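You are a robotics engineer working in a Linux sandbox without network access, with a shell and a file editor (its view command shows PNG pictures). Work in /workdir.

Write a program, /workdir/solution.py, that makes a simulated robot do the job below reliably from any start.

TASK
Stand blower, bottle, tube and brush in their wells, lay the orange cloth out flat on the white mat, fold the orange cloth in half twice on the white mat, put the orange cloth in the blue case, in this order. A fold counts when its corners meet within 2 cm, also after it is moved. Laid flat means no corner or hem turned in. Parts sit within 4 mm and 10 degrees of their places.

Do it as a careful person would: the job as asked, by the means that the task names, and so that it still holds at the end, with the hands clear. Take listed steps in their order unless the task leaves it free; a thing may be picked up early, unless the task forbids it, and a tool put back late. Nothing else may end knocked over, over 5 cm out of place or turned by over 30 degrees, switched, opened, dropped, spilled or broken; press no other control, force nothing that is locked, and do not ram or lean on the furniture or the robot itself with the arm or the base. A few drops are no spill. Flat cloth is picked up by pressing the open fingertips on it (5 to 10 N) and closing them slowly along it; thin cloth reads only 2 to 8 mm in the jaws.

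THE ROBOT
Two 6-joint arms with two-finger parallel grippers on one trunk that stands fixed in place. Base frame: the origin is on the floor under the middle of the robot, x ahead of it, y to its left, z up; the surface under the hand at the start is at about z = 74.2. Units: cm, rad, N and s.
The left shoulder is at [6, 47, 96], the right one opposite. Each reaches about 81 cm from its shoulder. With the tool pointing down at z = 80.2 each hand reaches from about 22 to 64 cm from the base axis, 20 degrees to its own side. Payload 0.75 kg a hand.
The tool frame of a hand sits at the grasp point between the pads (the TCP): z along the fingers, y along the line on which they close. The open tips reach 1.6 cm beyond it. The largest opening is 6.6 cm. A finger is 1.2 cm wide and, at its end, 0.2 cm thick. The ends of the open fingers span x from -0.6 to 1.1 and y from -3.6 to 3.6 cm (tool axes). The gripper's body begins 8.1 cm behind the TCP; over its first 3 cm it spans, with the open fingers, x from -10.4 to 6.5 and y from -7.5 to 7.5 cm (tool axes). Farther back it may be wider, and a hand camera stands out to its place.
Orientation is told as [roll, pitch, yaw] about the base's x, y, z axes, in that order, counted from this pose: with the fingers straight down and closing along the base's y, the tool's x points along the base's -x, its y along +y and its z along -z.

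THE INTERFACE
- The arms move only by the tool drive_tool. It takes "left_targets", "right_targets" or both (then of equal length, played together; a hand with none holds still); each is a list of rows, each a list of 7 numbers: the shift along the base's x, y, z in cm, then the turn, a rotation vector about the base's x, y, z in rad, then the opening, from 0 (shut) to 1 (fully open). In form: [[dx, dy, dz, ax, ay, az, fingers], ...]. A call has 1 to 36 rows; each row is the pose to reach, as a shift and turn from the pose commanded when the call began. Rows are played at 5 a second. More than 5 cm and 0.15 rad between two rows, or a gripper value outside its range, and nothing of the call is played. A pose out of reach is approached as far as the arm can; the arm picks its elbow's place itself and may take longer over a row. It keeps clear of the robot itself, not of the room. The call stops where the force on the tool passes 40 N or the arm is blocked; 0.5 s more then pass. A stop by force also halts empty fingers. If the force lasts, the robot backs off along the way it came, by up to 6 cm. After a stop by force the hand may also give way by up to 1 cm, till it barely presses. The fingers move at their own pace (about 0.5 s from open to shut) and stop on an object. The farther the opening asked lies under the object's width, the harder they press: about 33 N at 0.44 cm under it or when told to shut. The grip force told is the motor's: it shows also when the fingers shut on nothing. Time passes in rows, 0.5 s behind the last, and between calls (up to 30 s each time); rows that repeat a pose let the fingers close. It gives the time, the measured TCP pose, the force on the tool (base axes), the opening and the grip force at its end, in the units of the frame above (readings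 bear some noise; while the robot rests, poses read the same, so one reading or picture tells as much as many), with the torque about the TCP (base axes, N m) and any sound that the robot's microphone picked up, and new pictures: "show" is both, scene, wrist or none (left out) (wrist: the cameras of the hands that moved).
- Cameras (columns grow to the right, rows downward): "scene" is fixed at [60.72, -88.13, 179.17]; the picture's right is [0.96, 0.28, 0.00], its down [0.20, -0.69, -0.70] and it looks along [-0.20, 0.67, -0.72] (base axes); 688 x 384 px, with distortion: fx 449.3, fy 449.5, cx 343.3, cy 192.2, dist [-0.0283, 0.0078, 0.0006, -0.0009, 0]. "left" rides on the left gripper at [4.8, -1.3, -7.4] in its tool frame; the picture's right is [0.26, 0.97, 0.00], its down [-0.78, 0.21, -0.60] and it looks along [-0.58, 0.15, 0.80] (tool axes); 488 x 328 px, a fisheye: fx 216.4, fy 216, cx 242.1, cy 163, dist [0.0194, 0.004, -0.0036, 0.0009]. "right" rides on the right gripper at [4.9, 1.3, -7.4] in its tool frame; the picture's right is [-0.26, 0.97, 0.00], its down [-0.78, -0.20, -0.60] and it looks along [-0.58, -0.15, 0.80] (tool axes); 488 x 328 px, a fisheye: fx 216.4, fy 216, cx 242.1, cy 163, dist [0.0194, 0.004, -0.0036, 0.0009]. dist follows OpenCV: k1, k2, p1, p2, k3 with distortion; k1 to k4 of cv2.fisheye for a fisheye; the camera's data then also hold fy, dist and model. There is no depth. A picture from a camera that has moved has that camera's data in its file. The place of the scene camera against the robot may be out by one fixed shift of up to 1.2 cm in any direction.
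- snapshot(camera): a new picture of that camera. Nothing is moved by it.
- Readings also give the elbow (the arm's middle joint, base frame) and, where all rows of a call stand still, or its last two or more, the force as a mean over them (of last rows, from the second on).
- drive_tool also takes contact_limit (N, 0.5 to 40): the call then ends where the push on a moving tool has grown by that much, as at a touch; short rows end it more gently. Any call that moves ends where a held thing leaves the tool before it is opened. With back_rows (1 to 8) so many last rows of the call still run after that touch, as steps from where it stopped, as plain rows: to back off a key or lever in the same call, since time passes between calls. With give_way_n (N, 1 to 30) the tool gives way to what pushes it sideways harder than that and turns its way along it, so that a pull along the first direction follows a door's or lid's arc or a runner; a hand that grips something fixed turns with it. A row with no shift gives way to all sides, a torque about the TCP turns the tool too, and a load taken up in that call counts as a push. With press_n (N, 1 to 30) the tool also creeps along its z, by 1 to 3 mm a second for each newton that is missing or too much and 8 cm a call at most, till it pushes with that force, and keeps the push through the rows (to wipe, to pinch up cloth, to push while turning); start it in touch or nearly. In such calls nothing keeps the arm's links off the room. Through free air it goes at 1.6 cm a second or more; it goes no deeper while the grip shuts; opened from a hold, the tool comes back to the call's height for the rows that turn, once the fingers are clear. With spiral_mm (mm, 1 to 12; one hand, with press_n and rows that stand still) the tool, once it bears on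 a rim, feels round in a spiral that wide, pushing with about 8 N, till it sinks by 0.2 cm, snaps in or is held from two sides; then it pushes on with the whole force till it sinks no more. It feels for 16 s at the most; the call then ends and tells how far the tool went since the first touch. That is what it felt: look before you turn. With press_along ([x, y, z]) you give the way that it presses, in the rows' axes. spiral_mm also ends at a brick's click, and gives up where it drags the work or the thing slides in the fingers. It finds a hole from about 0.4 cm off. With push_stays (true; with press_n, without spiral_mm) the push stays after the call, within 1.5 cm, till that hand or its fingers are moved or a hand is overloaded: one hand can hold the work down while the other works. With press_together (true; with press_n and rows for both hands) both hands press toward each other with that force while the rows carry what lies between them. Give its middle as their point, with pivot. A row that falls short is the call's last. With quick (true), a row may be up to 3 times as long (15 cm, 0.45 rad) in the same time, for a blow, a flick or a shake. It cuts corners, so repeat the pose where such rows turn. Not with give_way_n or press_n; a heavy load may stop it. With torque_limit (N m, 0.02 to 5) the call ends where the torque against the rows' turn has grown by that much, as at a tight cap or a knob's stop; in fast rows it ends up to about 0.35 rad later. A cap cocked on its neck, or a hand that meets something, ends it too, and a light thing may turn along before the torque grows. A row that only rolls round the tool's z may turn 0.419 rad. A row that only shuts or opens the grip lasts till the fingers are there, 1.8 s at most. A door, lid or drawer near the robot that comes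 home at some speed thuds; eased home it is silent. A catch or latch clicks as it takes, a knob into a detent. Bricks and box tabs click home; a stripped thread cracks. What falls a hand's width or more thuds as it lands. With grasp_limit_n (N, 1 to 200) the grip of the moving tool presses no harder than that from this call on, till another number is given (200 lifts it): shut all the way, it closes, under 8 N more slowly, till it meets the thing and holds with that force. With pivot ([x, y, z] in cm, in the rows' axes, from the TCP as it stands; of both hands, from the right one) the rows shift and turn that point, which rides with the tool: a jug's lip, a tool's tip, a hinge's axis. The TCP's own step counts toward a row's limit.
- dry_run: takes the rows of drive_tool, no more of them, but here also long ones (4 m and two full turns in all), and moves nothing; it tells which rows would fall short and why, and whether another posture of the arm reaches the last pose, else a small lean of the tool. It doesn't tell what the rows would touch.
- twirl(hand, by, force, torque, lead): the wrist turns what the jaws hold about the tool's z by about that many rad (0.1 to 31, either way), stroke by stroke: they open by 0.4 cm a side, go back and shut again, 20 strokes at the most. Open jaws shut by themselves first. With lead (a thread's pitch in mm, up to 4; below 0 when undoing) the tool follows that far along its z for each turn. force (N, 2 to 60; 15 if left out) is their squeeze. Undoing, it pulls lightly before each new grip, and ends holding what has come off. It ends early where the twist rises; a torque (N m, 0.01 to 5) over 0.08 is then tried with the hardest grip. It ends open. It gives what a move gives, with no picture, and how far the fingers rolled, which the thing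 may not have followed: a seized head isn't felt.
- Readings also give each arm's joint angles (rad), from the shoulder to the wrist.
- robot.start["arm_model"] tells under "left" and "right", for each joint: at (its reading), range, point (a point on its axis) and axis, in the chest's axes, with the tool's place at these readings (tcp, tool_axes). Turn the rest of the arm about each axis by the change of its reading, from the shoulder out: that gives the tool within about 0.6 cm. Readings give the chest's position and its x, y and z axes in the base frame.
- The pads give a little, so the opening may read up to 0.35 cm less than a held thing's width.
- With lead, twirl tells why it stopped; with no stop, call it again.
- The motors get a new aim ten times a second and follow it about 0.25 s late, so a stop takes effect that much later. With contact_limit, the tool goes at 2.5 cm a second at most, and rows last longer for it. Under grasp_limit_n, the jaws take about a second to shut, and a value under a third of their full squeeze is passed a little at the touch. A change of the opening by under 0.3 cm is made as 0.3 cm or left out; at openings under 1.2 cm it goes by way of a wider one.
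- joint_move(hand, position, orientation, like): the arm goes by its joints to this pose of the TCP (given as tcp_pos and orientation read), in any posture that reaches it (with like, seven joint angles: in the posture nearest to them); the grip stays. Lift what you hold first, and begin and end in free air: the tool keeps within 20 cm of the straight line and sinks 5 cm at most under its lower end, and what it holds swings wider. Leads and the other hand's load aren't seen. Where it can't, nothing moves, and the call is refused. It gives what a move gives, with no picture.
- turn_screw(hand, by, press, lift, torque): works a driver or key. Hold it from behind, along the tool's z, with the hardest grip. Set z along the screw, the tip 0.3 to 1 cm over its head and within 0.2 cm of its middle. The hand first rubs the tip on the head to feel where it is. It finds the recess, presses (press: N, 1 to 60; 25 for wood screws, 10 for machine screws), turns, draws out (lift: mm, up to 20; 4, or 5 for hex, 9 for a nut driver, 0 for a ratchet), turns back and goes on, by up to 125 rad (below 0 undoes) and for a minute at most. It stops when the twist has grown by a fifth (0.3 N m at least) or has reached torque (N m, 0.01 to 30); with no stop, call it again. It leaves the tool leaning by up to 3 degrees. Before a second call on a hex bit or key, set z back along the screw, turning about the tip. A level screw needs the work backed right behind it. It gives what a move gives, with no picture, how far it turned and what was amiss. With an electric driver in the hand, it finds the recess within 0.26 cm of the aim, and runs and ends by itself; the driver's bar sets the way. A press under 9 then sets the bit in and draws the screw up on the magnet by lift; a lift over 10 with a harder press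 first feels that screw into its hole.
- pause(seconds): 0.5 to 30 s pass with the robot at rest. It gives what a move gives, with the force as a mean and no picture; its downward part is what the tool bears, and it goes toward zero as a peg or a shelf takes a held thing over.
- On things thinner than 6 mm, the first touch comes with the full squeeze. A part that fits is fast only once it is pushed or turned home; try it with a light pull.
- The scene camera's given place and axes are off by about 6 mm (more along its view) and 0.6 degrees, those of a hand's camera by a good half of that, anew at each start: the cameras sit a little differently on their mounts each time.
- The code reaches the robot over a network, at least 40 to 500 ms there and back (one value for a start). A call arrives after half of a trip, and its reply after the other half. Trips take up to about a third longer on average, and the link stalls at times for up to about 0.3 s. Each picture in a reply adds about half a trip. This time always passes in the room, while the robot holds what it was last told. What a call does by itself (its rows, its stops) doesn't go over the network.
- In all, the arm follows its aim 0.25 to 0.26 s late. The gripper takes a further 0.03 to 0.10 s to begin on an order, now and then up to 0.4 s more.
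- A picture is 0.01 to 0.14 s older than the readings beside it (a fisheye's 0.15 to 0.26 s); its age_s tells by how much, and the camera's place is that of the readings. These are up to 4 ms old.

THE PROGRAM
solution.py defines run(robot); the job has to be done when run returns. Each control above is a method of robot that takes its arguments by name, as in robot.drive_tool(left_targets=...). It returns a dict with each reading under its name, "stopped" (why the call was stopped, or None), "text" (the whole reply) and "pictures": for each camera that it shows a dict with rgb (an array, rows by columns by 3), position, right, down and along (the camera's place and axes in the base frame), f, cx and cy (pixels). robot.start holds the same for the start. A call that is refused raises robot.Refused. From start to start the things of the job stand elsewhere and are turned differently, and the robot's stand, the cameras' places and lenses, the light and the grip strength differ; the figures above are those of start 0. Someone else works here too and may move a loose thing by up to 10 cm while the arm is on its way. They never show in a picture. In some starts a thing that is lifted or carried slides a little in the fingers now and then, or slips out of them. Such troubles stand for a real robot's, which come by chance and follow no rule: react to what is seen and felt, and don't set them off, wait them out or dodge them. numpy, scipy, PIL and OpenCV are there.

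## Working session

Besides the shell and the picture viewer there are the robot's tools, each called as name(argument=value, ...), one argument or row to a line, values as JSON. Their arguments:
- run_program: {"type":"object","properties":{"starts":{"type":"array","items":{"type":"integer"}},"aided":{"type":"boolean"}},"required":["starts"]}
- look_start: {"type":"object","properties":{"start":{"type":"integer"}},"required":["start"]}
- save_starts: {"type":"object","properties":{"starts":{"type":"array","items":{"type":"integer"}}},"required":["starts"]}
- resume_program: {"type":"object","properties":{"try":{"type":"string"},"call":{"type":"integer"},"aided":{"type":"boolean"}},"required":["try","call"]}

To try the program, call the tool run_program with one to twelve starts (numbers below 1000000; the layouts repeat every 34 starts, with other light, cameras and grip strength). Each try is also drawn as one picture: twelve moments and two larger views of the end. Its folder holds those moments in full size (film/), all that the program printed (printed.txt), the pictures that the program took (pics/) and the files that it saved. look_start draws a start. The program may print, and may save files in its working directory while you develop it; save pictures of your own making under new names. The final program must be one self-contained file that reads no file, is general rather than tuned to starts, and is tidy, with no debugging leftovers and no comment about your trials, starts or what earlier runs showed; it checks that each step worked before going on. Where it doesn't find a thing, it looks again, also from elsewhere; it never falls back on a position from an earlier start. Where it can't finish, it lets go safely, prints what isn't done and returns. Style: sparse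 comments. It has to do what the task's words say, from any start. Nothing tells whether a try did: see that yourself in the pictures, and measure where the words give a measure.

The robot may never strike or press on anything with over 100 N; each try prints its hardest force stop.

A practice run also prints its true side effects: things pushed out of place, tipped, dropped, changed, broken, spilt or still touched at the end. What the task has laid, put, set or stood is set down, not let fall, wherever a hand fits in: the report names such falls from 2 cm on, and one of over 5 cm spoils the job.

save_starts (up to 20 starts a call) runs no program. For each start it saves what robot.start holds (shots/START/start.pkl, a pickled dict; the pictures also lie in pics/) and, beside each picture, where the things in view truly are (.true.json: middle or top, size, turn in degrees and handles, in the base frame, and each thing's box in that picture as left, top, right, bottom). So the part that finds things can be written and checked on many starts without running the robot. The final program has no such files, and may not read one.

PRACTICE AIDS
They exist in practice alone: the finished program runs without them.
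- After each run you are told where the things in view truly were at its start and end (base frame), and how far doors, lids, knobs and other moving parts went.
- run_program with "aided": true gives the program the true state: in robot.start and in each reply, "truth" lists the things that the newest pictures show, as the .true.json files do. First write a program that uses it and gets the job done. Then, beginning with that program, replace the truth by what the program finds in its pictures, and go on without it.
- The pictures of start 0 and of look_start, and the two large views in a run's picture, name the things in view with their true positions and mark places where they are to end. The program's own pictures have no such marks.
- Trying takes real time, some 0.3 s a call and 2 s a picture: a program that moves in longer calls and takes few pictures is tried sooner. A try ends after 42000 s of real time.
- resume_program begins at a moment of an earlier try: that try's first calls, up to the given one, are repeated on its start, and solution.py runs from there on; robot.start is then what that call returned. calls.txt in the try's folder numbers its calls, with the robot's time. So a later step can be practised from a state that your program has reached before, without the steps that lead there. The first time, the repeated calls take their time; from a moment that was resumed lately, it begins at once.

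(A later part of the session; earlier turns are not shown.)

```bash
cd /workdir && cat dev.py; cat show.sh; ls runs | tail -20; ls runs/029_start3
```

```text
import pickle, time, os, glob
np.set_printoptions(suppress=True, linewidth=200, precision=2)
def state_of(c):
    d={k:v for k,v in c.__dict__.items() if k not in ('robot','left','right','arms','reading')}
    a=[{k:v for k,v in arm.__dict__.items() if k not in ('rig','sightings','finger_edges')} for arm in c.arms]
    return d,a,{k:v for k,v in c.reading.items() if k!='pictures'}
class U(pickle.Unpickler):
    def find_class(self,m,n):
        return globals()[n] if n in globals() and isinstance(globals()[n],type) else super().find_class(m,n)
def plain(o):
    if isinstance(o,dict): return {k:plain(v) for k,v in o.items()}
    if isinstance(o,(list,tuple)): return type(o)(plain(v) for v in o)
    if type(o).__module__==__name__: return {'__cls':type(o).__name__,**plain(o.__dict__)}
    return o
def unplain(o):
    if isinstance(o,dict):
        d={k:unplain(v) for k,v in o.items()}
        if '__cls' in d:
            x=object.__new__(globals()[d.pop('__cls')]); x.__dict__.update(d); return x
        return d
    if isinstance(o,(list,tuple)): return type(o)(unplain(v) for v in o)
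    return o
def dump(o,name): pickle.dump(plain(o),open(name+'.pkl','wb'))
def load(name): return unplain(pickle.load(open(name if name.endswith('.pkl') else name+'.pkl','rb')))
def checkpoint(c,name):
    dump(state_of(c),name); print('CHECKPOINT',name,'t',c.reading['t'],flush=True)
def restore(cls,robot,name):
    d,a,rd=load(name)
    c=object.__new__(cls); c.__dict__.update(d); c.robot=robot
    c.reading={**rd,**(robot.start if robot else {})}
    c.arms=[]
    for x in a:
        arm=object.__new__(Arm); arm.__dict__.update(x); arm.rig=c; arm.sightings=[]; arm.finger_edges=None; c.arms.append(arm)
    c.arms=tuple(c.arms); c.left,c.right=c.arms
    return c
def truth(c,name):
    return next((t for t in c.reading.get('truth',[]) if name in t['name']),None)
def sheet(ims,name,cols=3,scale=1):
    ims=[np.nan_to_num(i).clip(0,255).astype(np.uint8) for i in ims]
    ims=[cv2.cvtColor(i,8) if i.ndim==2 else i for i in ims]
    H=max(i.shape[0] for i in ims); W=max(i.shape[1] for i in ims)
    ims=[cv2.copyMakeBorder(i,0,H-i.shape[0],0,W-i.shape[1],0) for i in ims]
    while len(ims)%cols: ims.append(ims[0]*0)
    im=np.vstack([np.hstack(ims[i:i+cols]) for i in range(0,len(ims),cols)])
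    if scale!=1: im=cv2.resize(im,None,fx=scale,fy=scale,interpolation=cv2.INTER_AREA if scale<1 else cv2.INTER_CUBIC)
    cv2.imwrite(name,im[:,:,::-1])
def log(*a):
    print(*[str(x).replace('np.float64','').replace('array','') if not isinstance(x,float) else round(x,2) for x in a],file=open('log.txt','a'),flush=True)
def ct(c):
    t=truth(c,'cloth')
    return t and f"own {t['own_corners']} open {t['lies_open']} top {t['top_z']}"
class Exp:
    def __init__(s,robot,name):
        s.c=c=restore(Job if 'Job' in globals() else ClothHands,robot,name); s.ims=[]; s.t=time.time()
        for a in c.arms: a.grip=1.0 if a.opening>6.3 else 0.0 if a.opening<1 else a.opening/6.6
    def snap(s,*a,tag=''):
        c=s.c
        for x in a:
            v=c.scene() if x is None else c.look(x); im=v.rgb
            if x is None:
                u=v.project(c.mat.point(0,0,12)).astype(int); x0=int(np.clip(u[0]-122,0,688-244)); y0=int(np.clip(u[1]-82,0,384-164))
                im=cv2.resize(im[y0:y0+164,x0:x0+244],None,fx=2,fy=2,interpolation=cv2.INTER_CUBIC)
            im=im.copy(); cv2.putText(im,f'{len(s.ims)} {tag}',(5,20),0,.6,(255,255,0),2); s.ims.append(im)
        log(len(s.ims)-1,tag,c.reading['t'],round(time.time()-s.t),ct(c),c.left.opening,c.right.opening)
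        sheet(s.ims,'sheet.png',4,.8)
        return v
    def own(s): return np.array(truth(s.c,'cloth')['own_corners'])
def pinch(c,goals,width=4.0,force=4,z=MAT_Z,hover=6,rows=6):
    def at(a,h):
        p,R=goals[a]; return at_height(p,z+h)-R@TIP,R
    c.move({a:[at(a,hover)] for a in goals},{a:width/6.6 for a in goals})
    c.move({a:[at(a,0.8)] for a in goals},step=1.5); c.settle({a:at(a,0.8) for a in goals},.2,1)
    for a in goals:
        for k in range(4):
            z0=a.tip[2]
            r=c.call('drive_tool',**{a.name+'_targets':[[0]*6+[a.grip]]*5},press_n=force,press_along=[0,0,-1])
            log('  pressed',a.tip,r[a.name+'_contact_force'],r['stopped'],r['t'])
            if z0-a.tip[2]<0.08 and k or a.tip[2]<z+.35: break
        r=c.call('drive_tool',**{a.name+'_targets':[[0]*6+[float(g)] for g in np.r_[np.linspace(a.grip,0,rows+1)[1:],0]]},press_n=force,press_along=[0,0,-1])
        a.grip=0; a.play[1:3]=1
        log('  closed',a.tip,r[a.name+'_contact_force'],r['stopped'],a.opening,r['t'],ct(c))
def held(c,x,z,half,turn,y=0):
    # turn: +45deg = far corner bisector, 0 = along x, -45deg = near corner bisector
    return {a:(c.mat.point(x,y+a.side*half,z),(0 if a.side>0 else np.pi)+a.side*turn) for a in c.arms}
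def run2(c,*ws,**k): return c.trace({a:[w[a] for w in ws] for a in c.arms},**k)
def forces(c): return c.reading['left_contact_force'],c.reading['right_contact_force']
def lay(e,near=-15.5):
    c=e.c; L,R=c.arms
    c.move({a:[(a.pose[0]+6*UP,a.pose[1])] for a in c.arms})
    h=min(10,norm(L.tip-R.tip)/2)
    run2(c,held(c,-2,22,h,.2),held(c,0,33,9.5,0))
    run2(c,held(c,0,33,10.7,0),step=.4)
    r=run2(c,held(c,0,33,16,0),contact_limit=5,step=.4)
    d=norm(L.tip-R.tip); log('stretch',r,d,forces(c)); h=d/2-.5
    run2(c,held(c,6,33,h,0)); e.snap(None); log(forces(c))
    r=run2(c,held(c,near+30,30,h,0),held(c,near+27,25.5,h,0),held(c,near+14,13,h,-.2),held(c,near+3,3,h,-.7),held(c,near,.8,h,-.78),step=2)
    log(r,forces(c),L.tip,R.tip); e.snap(None,L,R)
    c.fingers({L:.3,R:.3},3); e.snap(L,R)
    run2(c,held(c,near-3,.8,h+3,-.78),held(c,near-3,8,h+3,-.78),step=1)
    c.move({a:[(c.mat.point(-10,a.side*14,24),attitude(-a.side*.9,-.1))] for a in c.arms},{L:1,R:1}); e.snap(None,L,R)
def reach_pinch(c,a,p,yaw):
    for t in np.arange(0,.9,.1):
        A=attitude(yaw,t)
        if a.inverse(at_height(p,MAT_Z-.5)-A@TIP+1.5*heading(yaw),A) is not None: log('tilt',t); return p,A
def pinch2(c,goals,force=4,z=MAT_Z,rows=7,keep=1.0):
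    # goals: arm -> (outer finger point, outward bearing, closing bearing, width)
    def at(a,h):
        p,out,cl,w=goals[a]; return at_height(p-keep*w/2*heading(out),z+h),cl
    def pose(a,h):
        p,cl=at(a,h); yaw=cl-np.pi/2
        for t in np.arange(0,.9,.05):
            A=attitude(yaw,t); wr=at(a,0)[0]-A@TIP-20*A[:,2]
            if norm(wr-a.shoulder)<EASY_REACH: break
        return p-A@TIP,A
    c.move({a:[pose(a,6)] for a in goals},{a:goals[a][3]/6.6 for a in goals})
    c.move({a:[pose(a,0.8)] for a in goals},step=1.5); c.settle({a:pose(a,0.8) for a in goals},.15,2)
    log(' aim',[a.tip-at(a,.8)[0] for a in goals])
    for k in range(4):
        z0={a:a.tip[2] for a in goals}
        r=c.call('drive_tool',**{a.name+'_targets':[[0]*6+[a.grip]]*5 for a in goals},press_n=force,press_along=[0,0,-1])
        log('  pressed',[a.tip-at(a,0)[0] for a in goals],forces(c),r['stopped'],r['t'])
        if all(z0[a]-a.tip[2]<0.08 and k or a.tip[2]<z+.35 for a in goals): break
    r=c.call('drive_tool',**{a.name+'_targets':[[*map(float,-keep*s*goals[a][3]/2*heading(goals[a][1])),0,0,0,float(a.grip*(1-s))] for s in np.r_[np.linspace(0,1,rows+1)[1:],1]] for a in goals},press_n=force,press_along=[0,0,-1])
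    for a in goals: a.grip=0; a.play[1:3]=1
    log('  closed',[a.tip for a in goals],forces(c),r['stopped'],[a.opening for a in goals],r['t'],ct(c))
def overview(e,tag=''):
    c=e.c
    c.move({a:[(c.mat.point(-10,a.side*15,24),attitude(-a.side*.9,-.1))] for a in c.arms},{a:1 for a in c.arms}); e.snap(None,*c.arms,tag=tag)
def slope(a): return np.degrees(a.pose[1][2,1])
def press(c,arms,rows,force):
    return c.call('drive_tool',**{a.name+'_targets':rows[a] for a in arms},press_n=force,press_along=[0,0,-1])
def pinch3(c,a,p,cl,w,force=4,bias=0,fix=True,rows=7):
    def pose(h):
        A=attitude(cl-np.pi/2); A=rot(A[:,0]*-np.radians(bias))@A; return at_height(p,MAT_Z+h)-A@TIP,A
    c.go(a,pose(4),grip=w/6.6); c.go(a,pose(.8),step=1.5); s=[slope(a)]
    for k in range(4):
        z0=a.tip[2]; press(c,[a],{a:[[0]*6+[a.grip]]*4},force); s.append(slope(a))
        if z0-a.tip[2]<0.08 and k or a.tip[2]<MAT_Z+.35: break
    for k in range(3 if fix else 0):
        if abs(slope(a)-bias)<.25: break
        R=a.pose[1]; turn=R[:,0]*np.radians(slope(a)-bias)*np.sign(-R[2,2]); shift=R@TIP-rot(turn)@R@TIP
        press(c,[a],{a:[[*map(float,shift),*map(float,turn),a.grip]]*3},force); s.append(slope(a))
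    o0=np.array(truth(c,'cloth')['own_corners']); t0=c.reading['t']; z=a.tip[2]; f=c.reading[a.name+'_contact_force']; tq=c.reading[a.name+'_torque']
    r=press(c,[a],{a:[[0]*6+[float(a.grip*(1-s))] for s in np.r_[np.linspace(0,1,rows+1)[1:],1]]},force); a.grip=0; a.play[1:3]=1
    o1=np.array(truth(c,'cloth')['own_corners'])
    log(a.name,'w',w,'F',force,'slopes',np.array(s),round(slope(a),2),'z',round(z,2),f,tq,'OPEN',a.opening,'dt',round(r['t']-t0,1),'moved',((o1-o0)@heading(cl)))
def unpinch(c,a,w,force=3):
    press(c,[a],{a:[[0]*6+[float(w/6.6*s)] for s in np.r_[np.linspace(0,1,5)[1:],1]]},force); a.grip=w/6.6
    c.go(a,(a.pose[0]+4*UP,a.pose[1]))
def tr(c,item,foot):
    t=truth(c,item.name)
    if not t or not hasattr(c,'off'): return ''
    return f"T{(np.array(t['centre'])+c.off-foot-UP*item.top/2)} {t['tilt']}"
import traceback
def record(cls,robot,body):
    c=cls(robot) if isinstance(cls,type) else cls; c0=Rig.look; shots=[]
    def look(self,arm):
        v=c0(self,arm); v.truth=self.reading.get('truth'); v.t=self.reading['t']; shots.append(v); return v
    Rig.look=look
    call0=Rig.call; n=[0]
    def call(self,tool,**k):
        r=call0(self,tool,**k); n[0]+=1
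        m=truth(self,'mat')
        if m and self.mat is not None and hasattr(self,'calibrated') and not hasattr(self,'off'): self.off=self.mat.centre-m['top']
        if r.get('stopped') and 'contact_limit' not in k: log('STOP',n[0],r['stopped'])
        return r
    Rig.call=call; Rig.ncalls=n
    try: body(c)
    except Exception as ex:
        log('FAILED',c.reading['t'],traceback.format_exc()[-600:]); print('FAILED',repr(ex))
    dump(shots,'shots')
def overlay(v,it,f,axis=UP,h=None,size=380):
    R=axes_about(axis); P,O,C=it.outline((v.p-f)@R); P=f+P@R.T; ok,px,n=v.edges(P,O@R.T,C,3); uv=v.project(P)
    m=(uv.max(0)+uv.min(0))/2; h=h or max(25,np.ptp(uv,axis=0).max()*.6); S=size/2/h
    im=cv2.warpAffine(v.rgb,np.array([[S,0,-S*(m[0]-h)],[0,S,-S*(m[1]-h)]],float),(size,size),flags=cv2.INTER_CUBIC)
    for u,o,p in zip(uv,ok,px):
        cv2.circle(im,tuple(map(int,(u-m+h)*S)),1,(0,0,255) if o else (255,0,0),-1)
        if o: cv2.circle(im,tuple(map(int,(p-m+h)*S)),1,(255,255,0),-1)
    return im
NOTES=[]
def note(c,o):
    t=truth(c,'cloth'); own=np.array(t['own_corners'])+getattr(c,'off',0) if t else None
    NOTES.append(dict(views=o.views,centre=o.centre,own=own,t=c.reading['t'],open=t and t['lies_open'],top=t and t['top_z'],mat=c.mat))
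    dump(NOTES,'notes')
    log('SEEN',len(NOTES)-1,c.reading['t'],'area',round(o.area),o.whole,t and (t['lies_open'],t['top_z']),
        ' '.join(f"{i}:{v.score:.2f}"+('*%d'%norm(own-v.point).argmin() if t and norm(own-v.point).min()<1.2 else '') for i,v in enumerate(o.vertices)))
def draw_note(n,k=0,size=420,half=27,o=None,label=''):
    o=o or Outline(n['views'],n['centre']); g=Grid(o.centre,half,2*half/size); v=o.views[k]
    im=np.nan_to_num(g.draw(v,v.rgb.astype(np.float32),MAT_Z+.1)).clip(0,255).astype(np.uint8)[::-1,::-1].copy()
    px=lambda p: tuple(int(x) for x in (size-g.cell(p))[::-1])
    for p in o.points[::3]: cv2.circle(im,px(p),0,(0,0,255),-1)
    for i,x in enumerate(o.vertices):
        cv2.putText(im,f'{i}:{x.score:.1f}',tuple(np.add(px(x.point+2.2*x.outward),(-14,4)).tolist()),0,.42,(0,0,160),1)
    if n['own'] is not None:
        for i,p in enumerate(n['own']): cv2.circle(im,px(p),5,(0,255,255),1)
    cv2.putText(im,f"{label} {n['open']}",(4,16),0,.55,(255,0,255),2)
    return im
cd /workdir; d=$(ls -d runs/* | tail -1); echo $d; cat $d/log.txt; cp $d/sheet.png v/a.png; tail -1 $d/calls.txt
026_start13
026_start3
026_start9
027_start13
027_start18
027_start3
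027_start31
027_start32
027_start9
028_start13
028_start21
028_start3
029_start0
029_start1
029_start13
029_start18
029_start3
029_start31
029_start32
029_start9
calls.txt
film
film.png
log.txt
notes.pkl
packed.pkl
pics
printed.txt
shots.pkl
solution.py
```

```bash
cd /workdir && ./build.sh e15.py && python3 notes.py 029 4 3 13 32 && for s in 3 13 32; do echo == $s; sed -n '/^calls/,$p' runs/029_start$s/log.txt | cut -c1-260; done
```

```text
== 3
calls [259]
SEEN 0 417.2 area 188 True (0.24, 79.2) 0:0.07 1:0.51 2:0.02 3:0.00 4:0.00 5:0.02 6:0.15 7:0.69
drape [-11.14  41.08] 1.78 -3.35 [ 0.21 -2.11 -2.24]
  down [ 0.04 -0.09  0.14 74.18 10.4 ]
  pinched [(0.25, 13.5)] 430.3 own [[27.6, 35.3, 74.1], [34.2, 29.2, 74.1], [36.8, 31.8, 75.5], [34.9, 48.3, 74.1]] open 0.23 top 78.7
draped 7
SEEN 1 457.3 area 296 True (0.43, 77.8) 0:0.00 1:0.01 2:0.00*1 3:0.90*2
drape [-11.91   3.66] 2.65 -4.22 [ 2.05 -2.11 -2.24]
  down [ 0.1  -0.04 -0.52 74.33  9.1 ]
  pinched [(0.0, 8.1)] 474.5 own [[39.5, 12.0, 74.3], [31.5, 23.6, 74.8], [29.5, 10.7, 74.3], [35.9, -3.5, 74.3]] open 0.43 top 77.6
LOST the cloth did not come between the fingers
SEEN 2 487.7 area 371 True (0.45, 77.5) 0:0.77*2 1:0.01 2:0.02 3:0.00*1
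lay 0 2 0.05 ((-0.5810911991016585), (-1.0))
  down [ 0.06 -0.02 -0.43 74.33  9.8 ] [ 0.32  0.39  0.3  74.49  5.7 ]
  down [ 0.12 -0.17  0.07 74.38  6.9 ] [ 0.06 -0.28 -0.36 74.47  5.9 ]
  pinched [(0.0, 2.4), (0.23, 14.2)] 511.2 own [[39.5, 12.0, 74.3], [31.3, 22.8, 74.8], [30.0, 10.2, 74.3], [35.9, -4.0, 74.3]] open 0.43 top 77.4
LOST the cloth did not come between the fingers
SEEN 3 524.7 area 372 True (0.44, 77.6) 0:0.32 1:0.00 2:0.00*1 3:0.47*2
== 13
calls [250]
SEEN 0 404.0 area 188 True (0.23, 81.8) 0:0.53 1:0.33 2:0.05 3:0.84*3 4:0.00 5:0.00
drape [-10.76  43.3 ] 1.44 -3.01 [-0.05 -2.16 -2.14]
  down [-0.14  0.04  0.11 74.16  7.6 ]
  pinched [(0.22, 13.7)] 415.6 own [[31.5, 32.5, 74.1], [39.5, 26.9, 74.1], [31.1, 36.8, 74.1], [37.8, 46.3, 74.1]] open 0.22 top 81.2
draped 3
SEEN 1 445.5 area 331 True (0.46, 77.7) 0:0.00 1:0.10 2:0.00 3:0.01 4:0.30
lay 1 0 0.01 ((0.2071617285550298), (1.0))
  down [ 0.11 -0.12  0.07 74.52  8.3 ] [ 0.14  0.13  0.64 74.28  8.  ]
  down [ 0.02  0.08 -0.05 74.41  5.5 ] [-0.07  0.03 -0.1  74.23  7.3 ]
  pinched [(0.0, 3.3), (0.24, 16.7)] 472.0 own [[50.1, 13.6, 74.2], [36.2, 20.6, 74.1], [36.5, 11.8, 74.3], [43.7, -10.5, 74.8]] open 0.43 top 77.6
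LOST the cloth did not come between the fingers
SEEN 2 478.7 area 328 True (0.46, 77.7) 0:0.02 1:0.73 2:0.02 3:0.25
drape [-12.44  18.13] 2.73 -4.3 [ 1.91 -2.16 -2.14]
  down [ 0.19 -0.15 -0.69 74.38  7.8 ]
  down [-0.1   0.07  0.53 74.4   8.4 ]
  pinched [(0.17, 12.5)] 498.6 own [[51.2, 14.8, 74.3], [35.2, 20.6, 74.1], [36.4, 11.9, 74.3], [43.0, -12.0, 74.5]] open 0.47 top 77.4
draped 3
SEEN 3 527.5 area 402 True (0.48, 78.1) 0:0.00*0 1:0.19 2:0.88 3:0.85*3
== 32
calls [248]
SEEN 0 420.5 area 175 True (0.2, 81.7) 0:0.00 1:0.04 2:0.03 3:0.00 4:0.11*3
drape [-10.42  47.84] 1.59 -3.16 [-0.22 -2.13 -2.24]
  down [ 0.04  0.11  0.09 74.09 12.2 ]
  pinched [(0.23, 17.4)] 433.6 own [[29.8, 40.8, 74.1], [38.2, 36.6, 74.2], [29.6, 37.4, 81.7], [31.4, 56.1, 74.5]] open 0.2 top 82.0
draped 4
SEEN 1 464.4 area 329 True (0.39, 78.7) 0:0.00*2 1:0.12 2:0.25*3 3:0.77*0 4:0.64*1 5:0.01
drape [-12.15  17.73] 1.88 -3.46 [ 1.04 -2.13 -2.24]
  down [ 0.13  0.1  -0.29 74.33 10.3 ]
  pinched [(0.31, 14.0)] 480.8 own [[47.4, 17.4, 75.2], [30.6, 25.3, 74.6], [30.5, 15.8, 74.3], [41.6, -6.9, 74.3]] open 0.38 top 78.2
draped 4
SEEN 2 507.5 area 434 True (0.51, 77.0) 0:0.00*0 1:0.52*1 2:0.13 3:0.00 4:0.91*2
lay 4 1 0.54 ((-0.4359635377536648), (-1.0))
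  down [-0.   -0.07 -0.21 74.33  7.7 ] [ 0.35  0.06 -0.43 74.24  8.2 ]
STOP 285 stopped in row 5 (left hand): the held thing left the tool; the commanded pose is now the measured one
  pinched [(0.6, 0.0), (0.65, 16.9)] 520.7 own [[25.9, 12.3, 75.4], [38.1, -6.2, 74.6], [25.5, 18.1, 74.3], [48.0, 27.6, 76.5]] open 0.47 top 77.0
  hang own [[57.5, -6.9, 90.2], [64.2, -7.9, 105.4], [62.9, -1.9, 82.2], [74.8, -8.3, 75.3]] open 0.16 top 108.6 [-5.6  2.1 -1.7] [0.5 0.7 1.5]
SEEN 3 546.6 area 227 True (0.32, 78.5) 0:0.03*1 1:0.07 2:0.29 3:0.65*3 4:0.00 5:0.00*2
```

View /workdir/v/a.png

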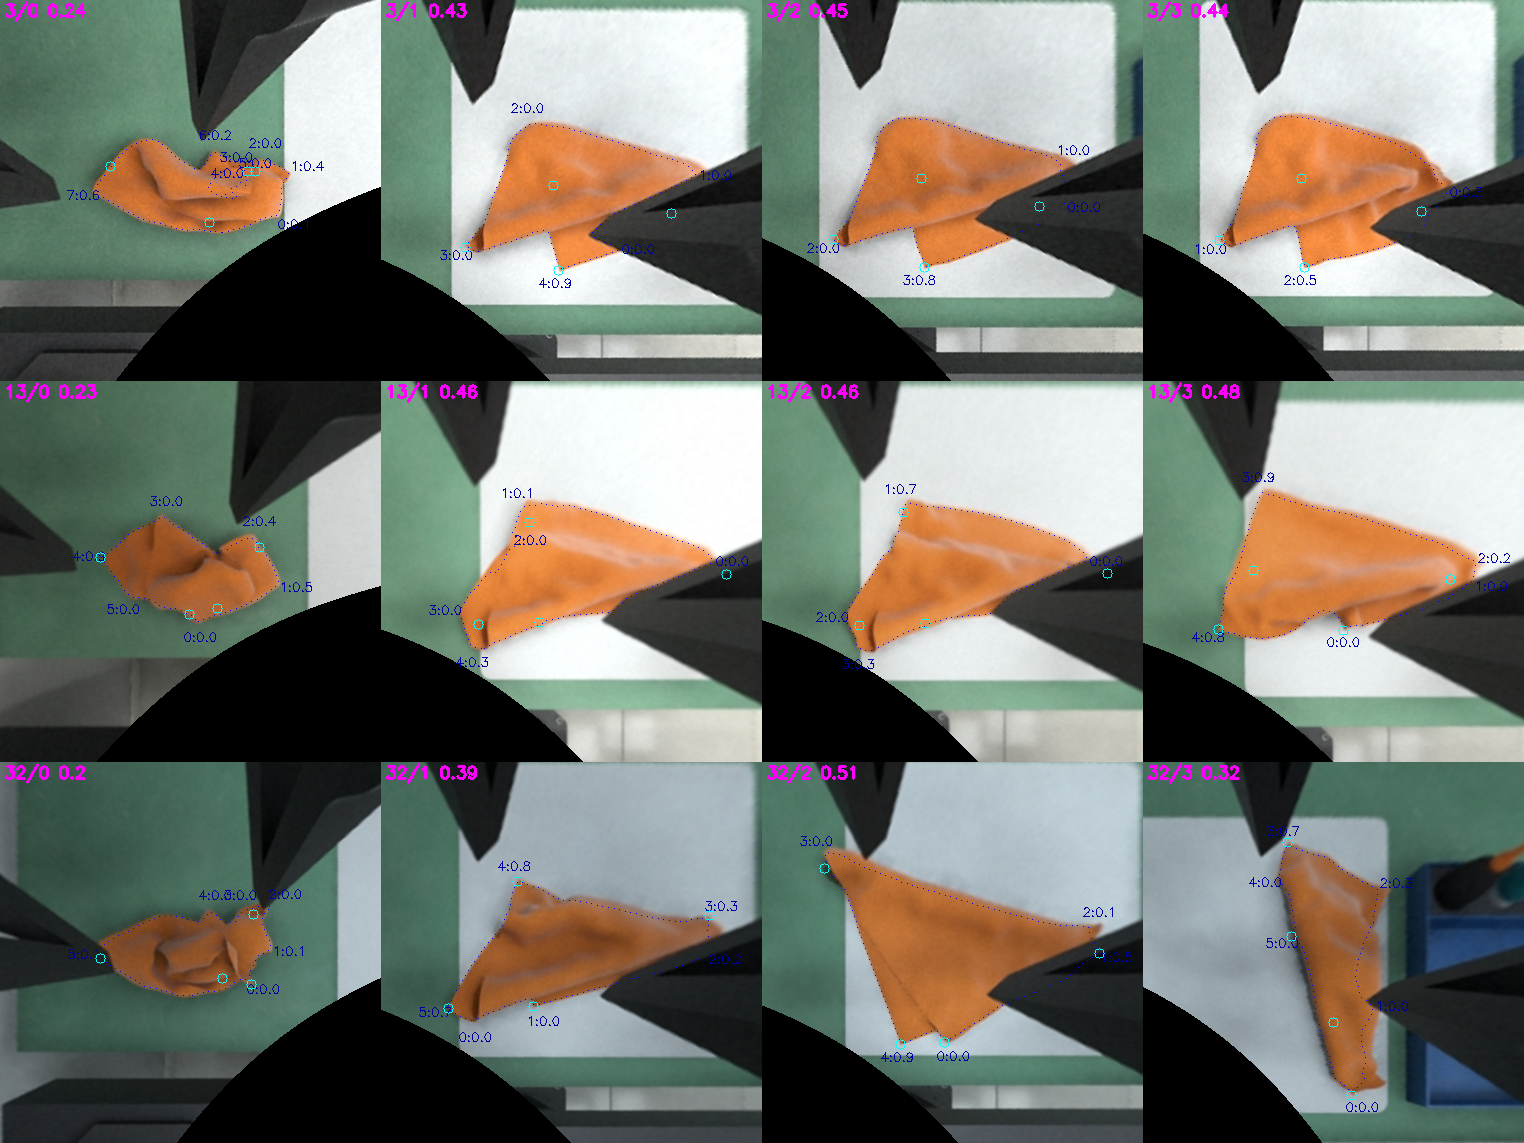

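```bash
cd /workdir && cat e8.py; echo; cat e6.py; echo; sed -n '259,300p' runs/029_start3/calls.txt | cut -c1-150; ls runs | wc -l
```

```text
def run(robot):
    e=Exp(robot,'/workdir/cal13'); c=e.c; L,R=c.arms; M=c.mat; H=np.pi/2
    c.press=9; c.squeeze=200; o=e.own(); mid=np.r_[32.8,3.5,0]
    leans={R:np.array([.58,0,0])}
    c.move({L:[L.hand(at_height(mid+[13,6,0],88),H)],R:[R.hand(at_height(mid+[0,-6,0],88),3*H,leans[R])]})
    ok=c.pinch({L:(mid+[13.2,0,0],H),R:(mid+[4,0,0],3*H)},4.5,leans); e.snap(None,L,R,tag='pinched')
    if not ok: return
    xl,xr=M.local(L.tip)[0]-.1,M.local(R.tip)[0]+.1; y0=M.local(R.tip)[1]
    def go(*ws,**k): log(c.trace({L:[(M.point(xl,y,z),H) for y,z in ws],R:[(M.point(xr,y,z),3*H) for y,z in ws]},leans=leans,**k))
    go((y0,16),(-7,16),step=1.2); e.snap(None,tag='top')
    go((-3,13),(5,4),(8.5,1.2),step=1.2); e.snap(None,tag='down')
    c.fingers({L:.35,R:.35},1,grasp_limit_n=200)
    go((12,1.5),(12,7),step=1); e.snap(R,tag='up')
    c.move({a:[(a.pose[0]+[0,a.side*8,6],a.pose[1])] for a in c.arms})
    overview(e)

def run(robot):
    e=Exp(robot,'/workdir/cal13'); c=e.c; L,R=c.arms; M=c.mat
    o=e.own(); far=o[np.argsort(o[:,0])[2:]]; far=far[np.argsort(-far[:,1])]
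    g={a:(k+[-14.8,-a.side*2,0],(0 if a.side>0 else np.pi)) for a,k in zip(c.arms,far)}
    if not c.pinch(g,4): return
    e.snap(L,R,tag='pinched')
    h=norm(L.tip-R.tip)/2-.2; x=M.local((L.tip+R.tip)/2)[0]
    run2(c,held(c,x,17,h,0),held(c,0,16.5,h,0),step=1.5); e.snap(None,L,tag='top')
    run2(c,held(c,-4,13,h,0),held(c,-12,4,h,0),held(c,-15.5,1,h,0),step=1.5); log(L.tip,R.tip,forces(c)); e.snap(None,L,tag='down')
    c.fingers({L:.3,R:.3},3)
    run2(c,held(c,-19.5,1,h,0),held(c,-19.5,6,h,0),step=1); e.snap(L,tag='up')
    overview(e)
    c.park(L)
    o=e.own(); mid=o.mean(0)+[-7.3,0,0]
    if not c.pinch({R:(mid,np.pi/2)},4.5): return
    e.snap(R,tag='pinched')
    x=M.local(R.tip)[0]; y=M.local(R.tip)[1]
    c.trace({R:[(M.point(x,y,17),np.pi/2)]},step=1.5); e.snap(None,R,tag='top')
    c.trace({R:[(M.point(x,y-4,13),np.pi/2),(M.point(x,y-12,4),np.pi/2),(M.point(x,y-15,1.2),np.pi/2)]},step=1.5); e.snap(R,tag='down')
    c.fingers({R:.35},3)
    c.trace({R:[(M.point(x,y-18,1.3),np.pi/2),(M.point(x,y-18,7),np.pi/2)]},step=1); e.snap(R,tag='up')
    overview(e)

259 410.8 s drive_tool
260 413.4 s drive_tool
261 413.5 s snapshot
262 417.2 s drive_tool
263 417.2 s snapshot
264 420.5 s drive_tool
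265 422.1 s drive_tool
266 423.3 s drive_tool
267 424.7 s drive_tool
268 426.1 s drive_tool
269 430.3 s drive_tool
270 437.4 s drive_tool
271 441.8 s drive_tool
272 446.0 s drive_tool
273 448.7 s drive_tool
274 451.4 s drive_tool
275 457.3 s drive_tool
276 457.4 s snapshot
277 457.5 s snapshot
278 461.3 s drive_tool
279 466.1 s drive_tool
280 467.7 s drive_tool
281 468.9 s drive_tool
282 470.3 s drive_tool
283 474.5 s drive_tool
284 480.9 s drive_tool
285 482.3 s drive_tool
286 487.7 s drive_tool
287 487.8 s snapshot
288 487.9 s snapshot
289 493.0 s drive_tool
290 494.6 s drive_tool
291 496.3 s drive_tool
292 497.7 s drive_tool
293 499.1 s drive_tool
294 500.3 s drive_tool
295 501.5 s drive_tool
296 502.9 s drive_tool
297 511.2 s drive_tool
298 517.8 s drive_tool
299 519.2 s drive_tool
300 524.7 s drive_tool
57
```

```bash
cd /workdir && cat > e16.py <<'EOF'
def crop(v,a,size=300):
    p,R=v.tool; u=v.project(p+R@TIP).astype(int); im=cv2.copyMakeBorder(v.rgb,150,150,150,150,0)
    return cv2.resize(im[u[1]+150-110:u[1]+150+90,u[0]+150-100:u[0]+150+100],(size,size),interpolation=cv2.INTER_CUBIC)
def run(robot):
    e=Exp(robot,'/workdir/runs/029_start3/packed'); c=e.c; L,R=c.arms; ims=[]
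    c.cloth_at=c.mat.point(-4,8)
    def shot(tag):
        im=crop(c.look(L),L).copy(); cv2.putText(im,tag,(4,16),0,.5,(255,255,0),1); ims.append(im); sheet(ims,'sheet.png',6,.85)
    for d,w,press,skew in ((3.2,3.6,4,0),(3.2,3.6,9,0),(3.0,3.6,4,1.57),(3.0,3.6,4,.78),(1.5,4.5,4,0),(4,5.5,4,0)):
        o=c.see_cloth(); k=e.own()[2]+c.off
        v=min(o.vertices,key=lambda v:norm(v.point-k))
        pose,cl=next(c.corner_grips(L,v.point-d*v.outward,bearing(v.outward)+skew))
        c.press=press; c.touch_down({L:pose},w); shot(f'{d} {w} {press} {skew}')
        for ss in ((.85,.7,.55),(.4,.25,.1,0,0)):
            c.bear_down({L:[(np.zeros(3),s*w/6.6) for s in ss]},grasp_limit_n=12); shot(f'{L.opening} {L.force[2]}')
        log('RES',d,w,press,skew,L.opening,c.reading['left_grasp_force'],L.force,L.tip[2],ct(c))
        c.bear_down({L:[(np.zeros(3),s*w/6.6) for s in (.3,.6,1,1)]})
        c.go(L,(L.pose[0]+6*UP,L.pose[1]))
EOF
./build.sh e16.py
```

```text
(no output)
```

resume_program(
  try="029_start3",
  call=277,
  aided=true,
)

```text
start 3: the program ran to its end; ended at 633 s after 93 calls; force stops 0; side effects: none; picture: runs/030_start3/film.png
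truly, at the start (base frame, cm): black air blower middle [65.7, 27.0, 79.4], turned -166.0 degrees; white spray bottle middle [56.9, 35.1, 79.1], turned 154.0 degrees; yellow swab tube middle [44.6, 55.5, 78.2], turned 93.0 degrees; red keyboard brush middle [54.5, 29.1, 78.6], turned -87.0 degrees; orange cloth middle [31.4, 35.8, 75.7], its own corners [[27.6, 35.3, 74.1], [34.2, 29.2, 74.1], [34.2, 30.2, 76.7], [34.9, 48.3, 74.2]], 24% lying open; white mat top [43.5, 6.0, 74.2], turned -90.0 degrees; blue case top [37.0, -27.5, 74.4], turned -90.0 degrees; blue case middle [40.2, -27.5, 75.5], turned -90.0 degrees
truly, at the end (base frame, cm): black air blower middle [51.5, -19.6, 79.8], turned 86.0 degrees; white spray bottle middle [51.7, -25.8, 79.5], turned 95.0 degrees; yellow swab tube middle [51.5, -31.1, 78.6], turned 28.0 degrees; red keyboard brush middle [51.7, -36.1, 79.0], turned -137.0 degrees; orange cloth middle [38.0, 7.7, 75.1], its own corners [[39.6, 12.1, 74.3], [31.9, 23.4, 74.7], [26.4, 11.1, 74.5], [35.8, -3.6, 74.3]], 47% lying open; white mat top [43.5, 6.0, 74.2], turned -90.0 degrees; blue case top [37.0, -27.5, 74.4], turned -90.0 degrees; blue case middle [40.2, -27.5, 75.5], turned -90.0 degrees; silver upright middle [33.5, -75.0, 77.0], turned -90.0 degrees
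```

```bash
cd /workdir && ./show.sh | cut -c1-230
```

```text
runs/030_start3
SEEN 0 458.9 area 335 True (0.43, 77.8) 0:0.01 1:0.09 2:0.00 3:0.00 4:0.00 5:0.00 6:0.00*1 7:0.93*2
  down [ 0.14 -0.04 -0.17 74.38  8.5 ]
RES 3.2 3.6 4 0 0.0 25.6 [-1.3  1.7  8.1] 74.38 own [[39.6, 12.0, 74.3], [31.5, 23.6, 74.9], [30.2, 10.0, 74.3], [35.9, -3.5, 74.3]] open 0.42 top 77.7
SEEN 1 493.8 area 370 True (0.44, 77.6) 0:0.01 1:0.01 2:0.00*1 3:0.88*2
  down [-0.06 -0.26 -0.84 74.32 21.1 ]
  down [ 0.24  0.04  0.19 74.32 15.1 ]
RES 3.2 3.6 9 0 0.0 26.1 [-3.3  1.7 10.6] 74.31 own [[39.5, 12.0, 74.3], [31.5, 23.6, 74.8], [30.2, 10.2, 74.3], [35.9, -3.5, 74.3]] open 0.43 top 77.6
SEEN 2 524.1 area 343 True (0.45, 77.6) 0:0.00 1:0.78 2:0.00 3:0.00*1 4:0.66*2
  down [-0.02  0.01 -0.25 74.3   7.1 ]
RES 3.0 3.6 4 1.57 0.28 13.6 [ 2.1 -1.1  5.9] 74.39 own [[39.5, 12.0, 74.3], [31.5, 23.6, 74.8], [27.7, 10.2, 75.2], [35.9, -3.4, 74.3]] open 0.42 top 77.7
SEEN 3 555.5 area 367 True (0.44, 77.6) 0:0.70*2 1:0.00 2:0.01 3:0.00*1
  down [ 0.06 -0.1   0.28 74.36  9.1 ]
RES 3.0 3.6 4 0.78 0.25 14.0 [-0.4  2.5  6.9] 74.43 own [[39.5, 12.0, 74.3], [31.8, 23.7, 74.7], [29.7, 11.3, 75.4], [35.9, -3.5, 74.4]] open 0.43 top 77.5
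SEEN 4 583.0 area 351 True (0.45, 77.4) 0:0.00 1:0.46 2:0.01 3:0.00*1 4:0.83*2
  down [ 0.24 -0.13 -0.48 74.3   8.8 ]
RES 1.5 4.5 4 0 0.2 13.7 [ 0.6 -0.8  3.6] 74.32 own [[39.5, 12.1, 74.3], [31.9, 23.8, 74.8], [29.6, 10.0, 76.5], [35.8, -3.5, 74.4]] open 0.46 top 77.4
SEEN 5 609.9 area 392 True (0.47, 77.4) 0:0.00 1:0.01 2:0.00*1 3:0.48
  down [ 0.13 -0.17 -0.52 74.39 11.8 ]
RES 4 5.5 4 0 0.23 14.1 [ 0.2 -3.6  6.6] 74.39 own [[39.5, 12.1, 74.3], [32.1, 23.9, 74.8], [28.7, 9.2, 74.3], [35.8, -3.5, 74.5]] open 0.44 top 77.4
370 632.7 s drive_tool
```

View /workdir/v/a.png

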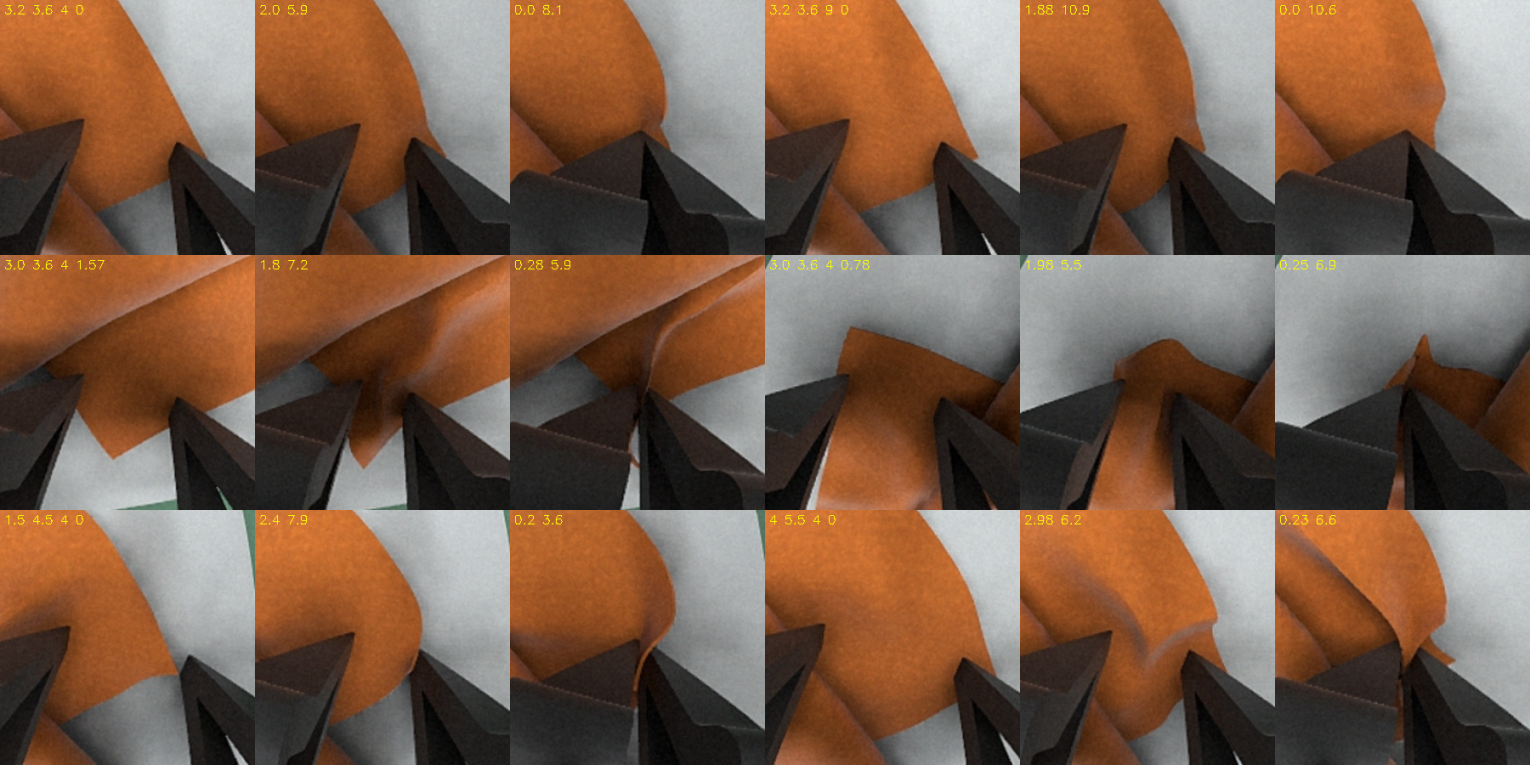

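```bash
cd /workdir && cp -r src src_bak2 && python3 - <<'EOF'
import re
s=open('src/a_core.py').read()
s=s.replace('''        view.hidden = self.hidden if view.opening > FULL_OPEN - 0.15 else None
        p, R = self.nominal(view.q)
        if self.mount is None:
            self.mount = R.T @ (view.p - p), R.T @ view.R
''','''        p, R = self.nominal(view.q)
        if self.mount is None:
            self.mount = R.T @ (view.p - p), R.T @ view.R
        view.hidden = self.hidden if view.opening > FULL_OPEN - 0.15 else None
''')
open('src/a_core.py','w').write(s)
EOF
cat > t.py <<'EOF'
from lib import *
N=load('runs/029_start13/notes.pkl'); c=restore(ClothHands,None,'runs/029_start13/packed')
def finger_mask(view):
    mask=np.zeros(view.rgb.shape[:2],np.uint8); p,R=view.tool
    for side in (-1,1):
        for b in np.arange(0,9,0.5):
            pts=[(0.26+sx*(0.55+0.33*min(back,6)),side*(view.opening/2+o*(0.35+0.47*back)),1.6-back) for back in (b,b+0.5) for sx in np.linspace(-1,1,4) for o in (0,1)]
            cv2.fillConvexPoly(mask,cv2.convexHull(view.project(p+np.array(pts)@R.T).astype(np.int32)),1)
    return ndimage.binary_dilation(mask,iterations=3)
ims=[]
for v in N[1]['views']:
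    im=cv2.resize(v.rgb,None,fx=1.5,fy=1.5)
    for m,col in ((v.hidden,(255,0,0)),(finger_mask(v),(255,255,0))):
        cs=cv2.findContours(m.astype(np.uint8),cv2.RETR_LIST,cv2.CHAIN_APPROX_NONE)[0]
        cv2.drawContours(im,[(x*1.5).astype(int) for x in cs],-1,col,1)
    ims.append(im)
sheet(ims,'v/a.png',2)
EOF
python3 t.py
```

```text
Traceback (most recent call last):
  File "/workdir/t.py", line 14, in <module>
    cs=cv2.findContours(m.astype(np.uint8),cv2.RETR_LIST,cv2.CHAIN_APPROX_NONE)[0]
                        ^^^^^^^^
AttributeError: 'NoneType' object has no attribute 'astype'
```

View /workdir/v/a.png

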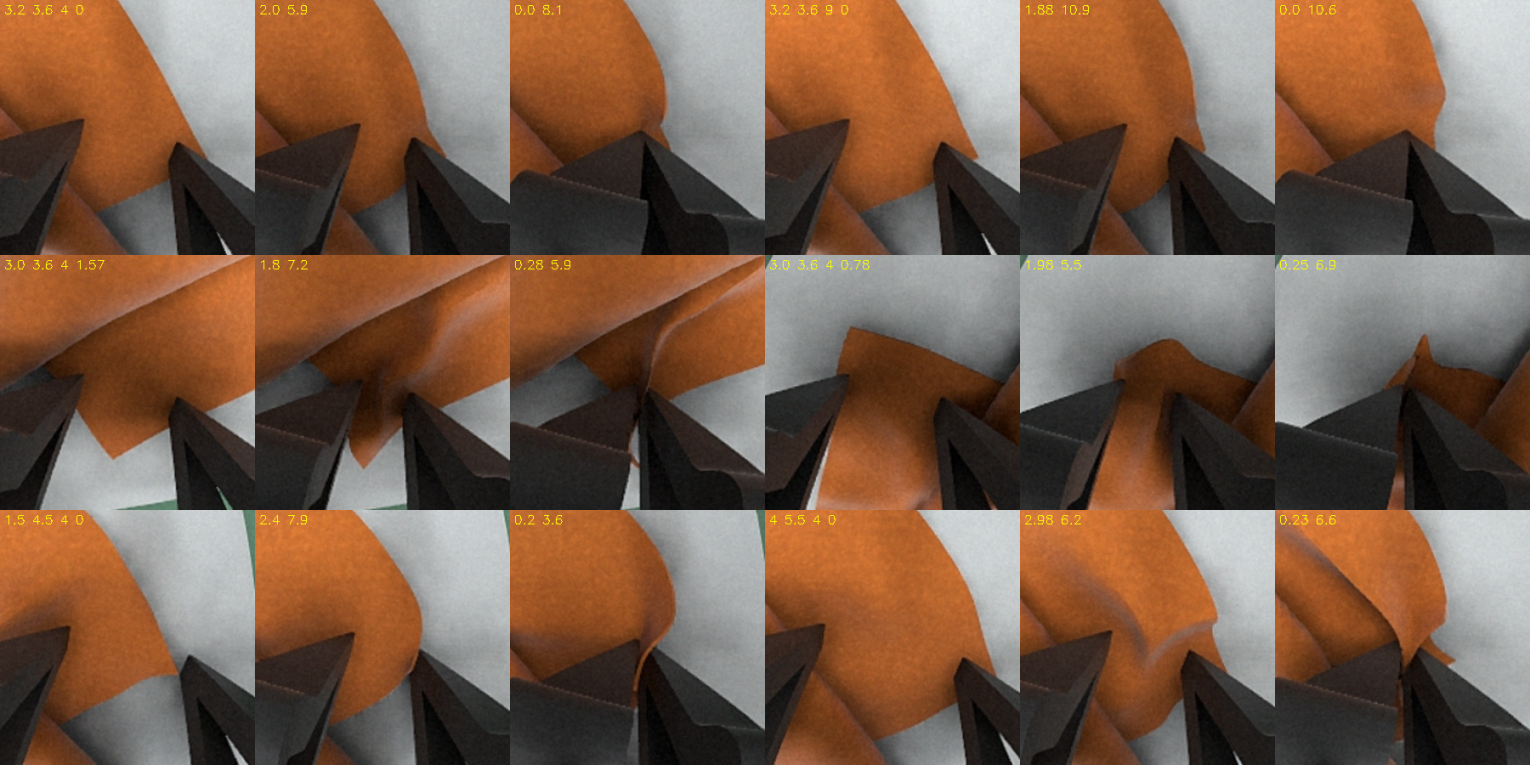

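```bash
cd /workdir && sed -i 's/for m,col in ((v.hidden,(255,0,0)),/for m,col in ((c.arms[len(ims)].hidden,(255,0,0)),/' t.py && echo "print([v.opening for v in N[1]['views']])" >> t.py && python3 t.py
```

```text
[6.44, 6.58]
```

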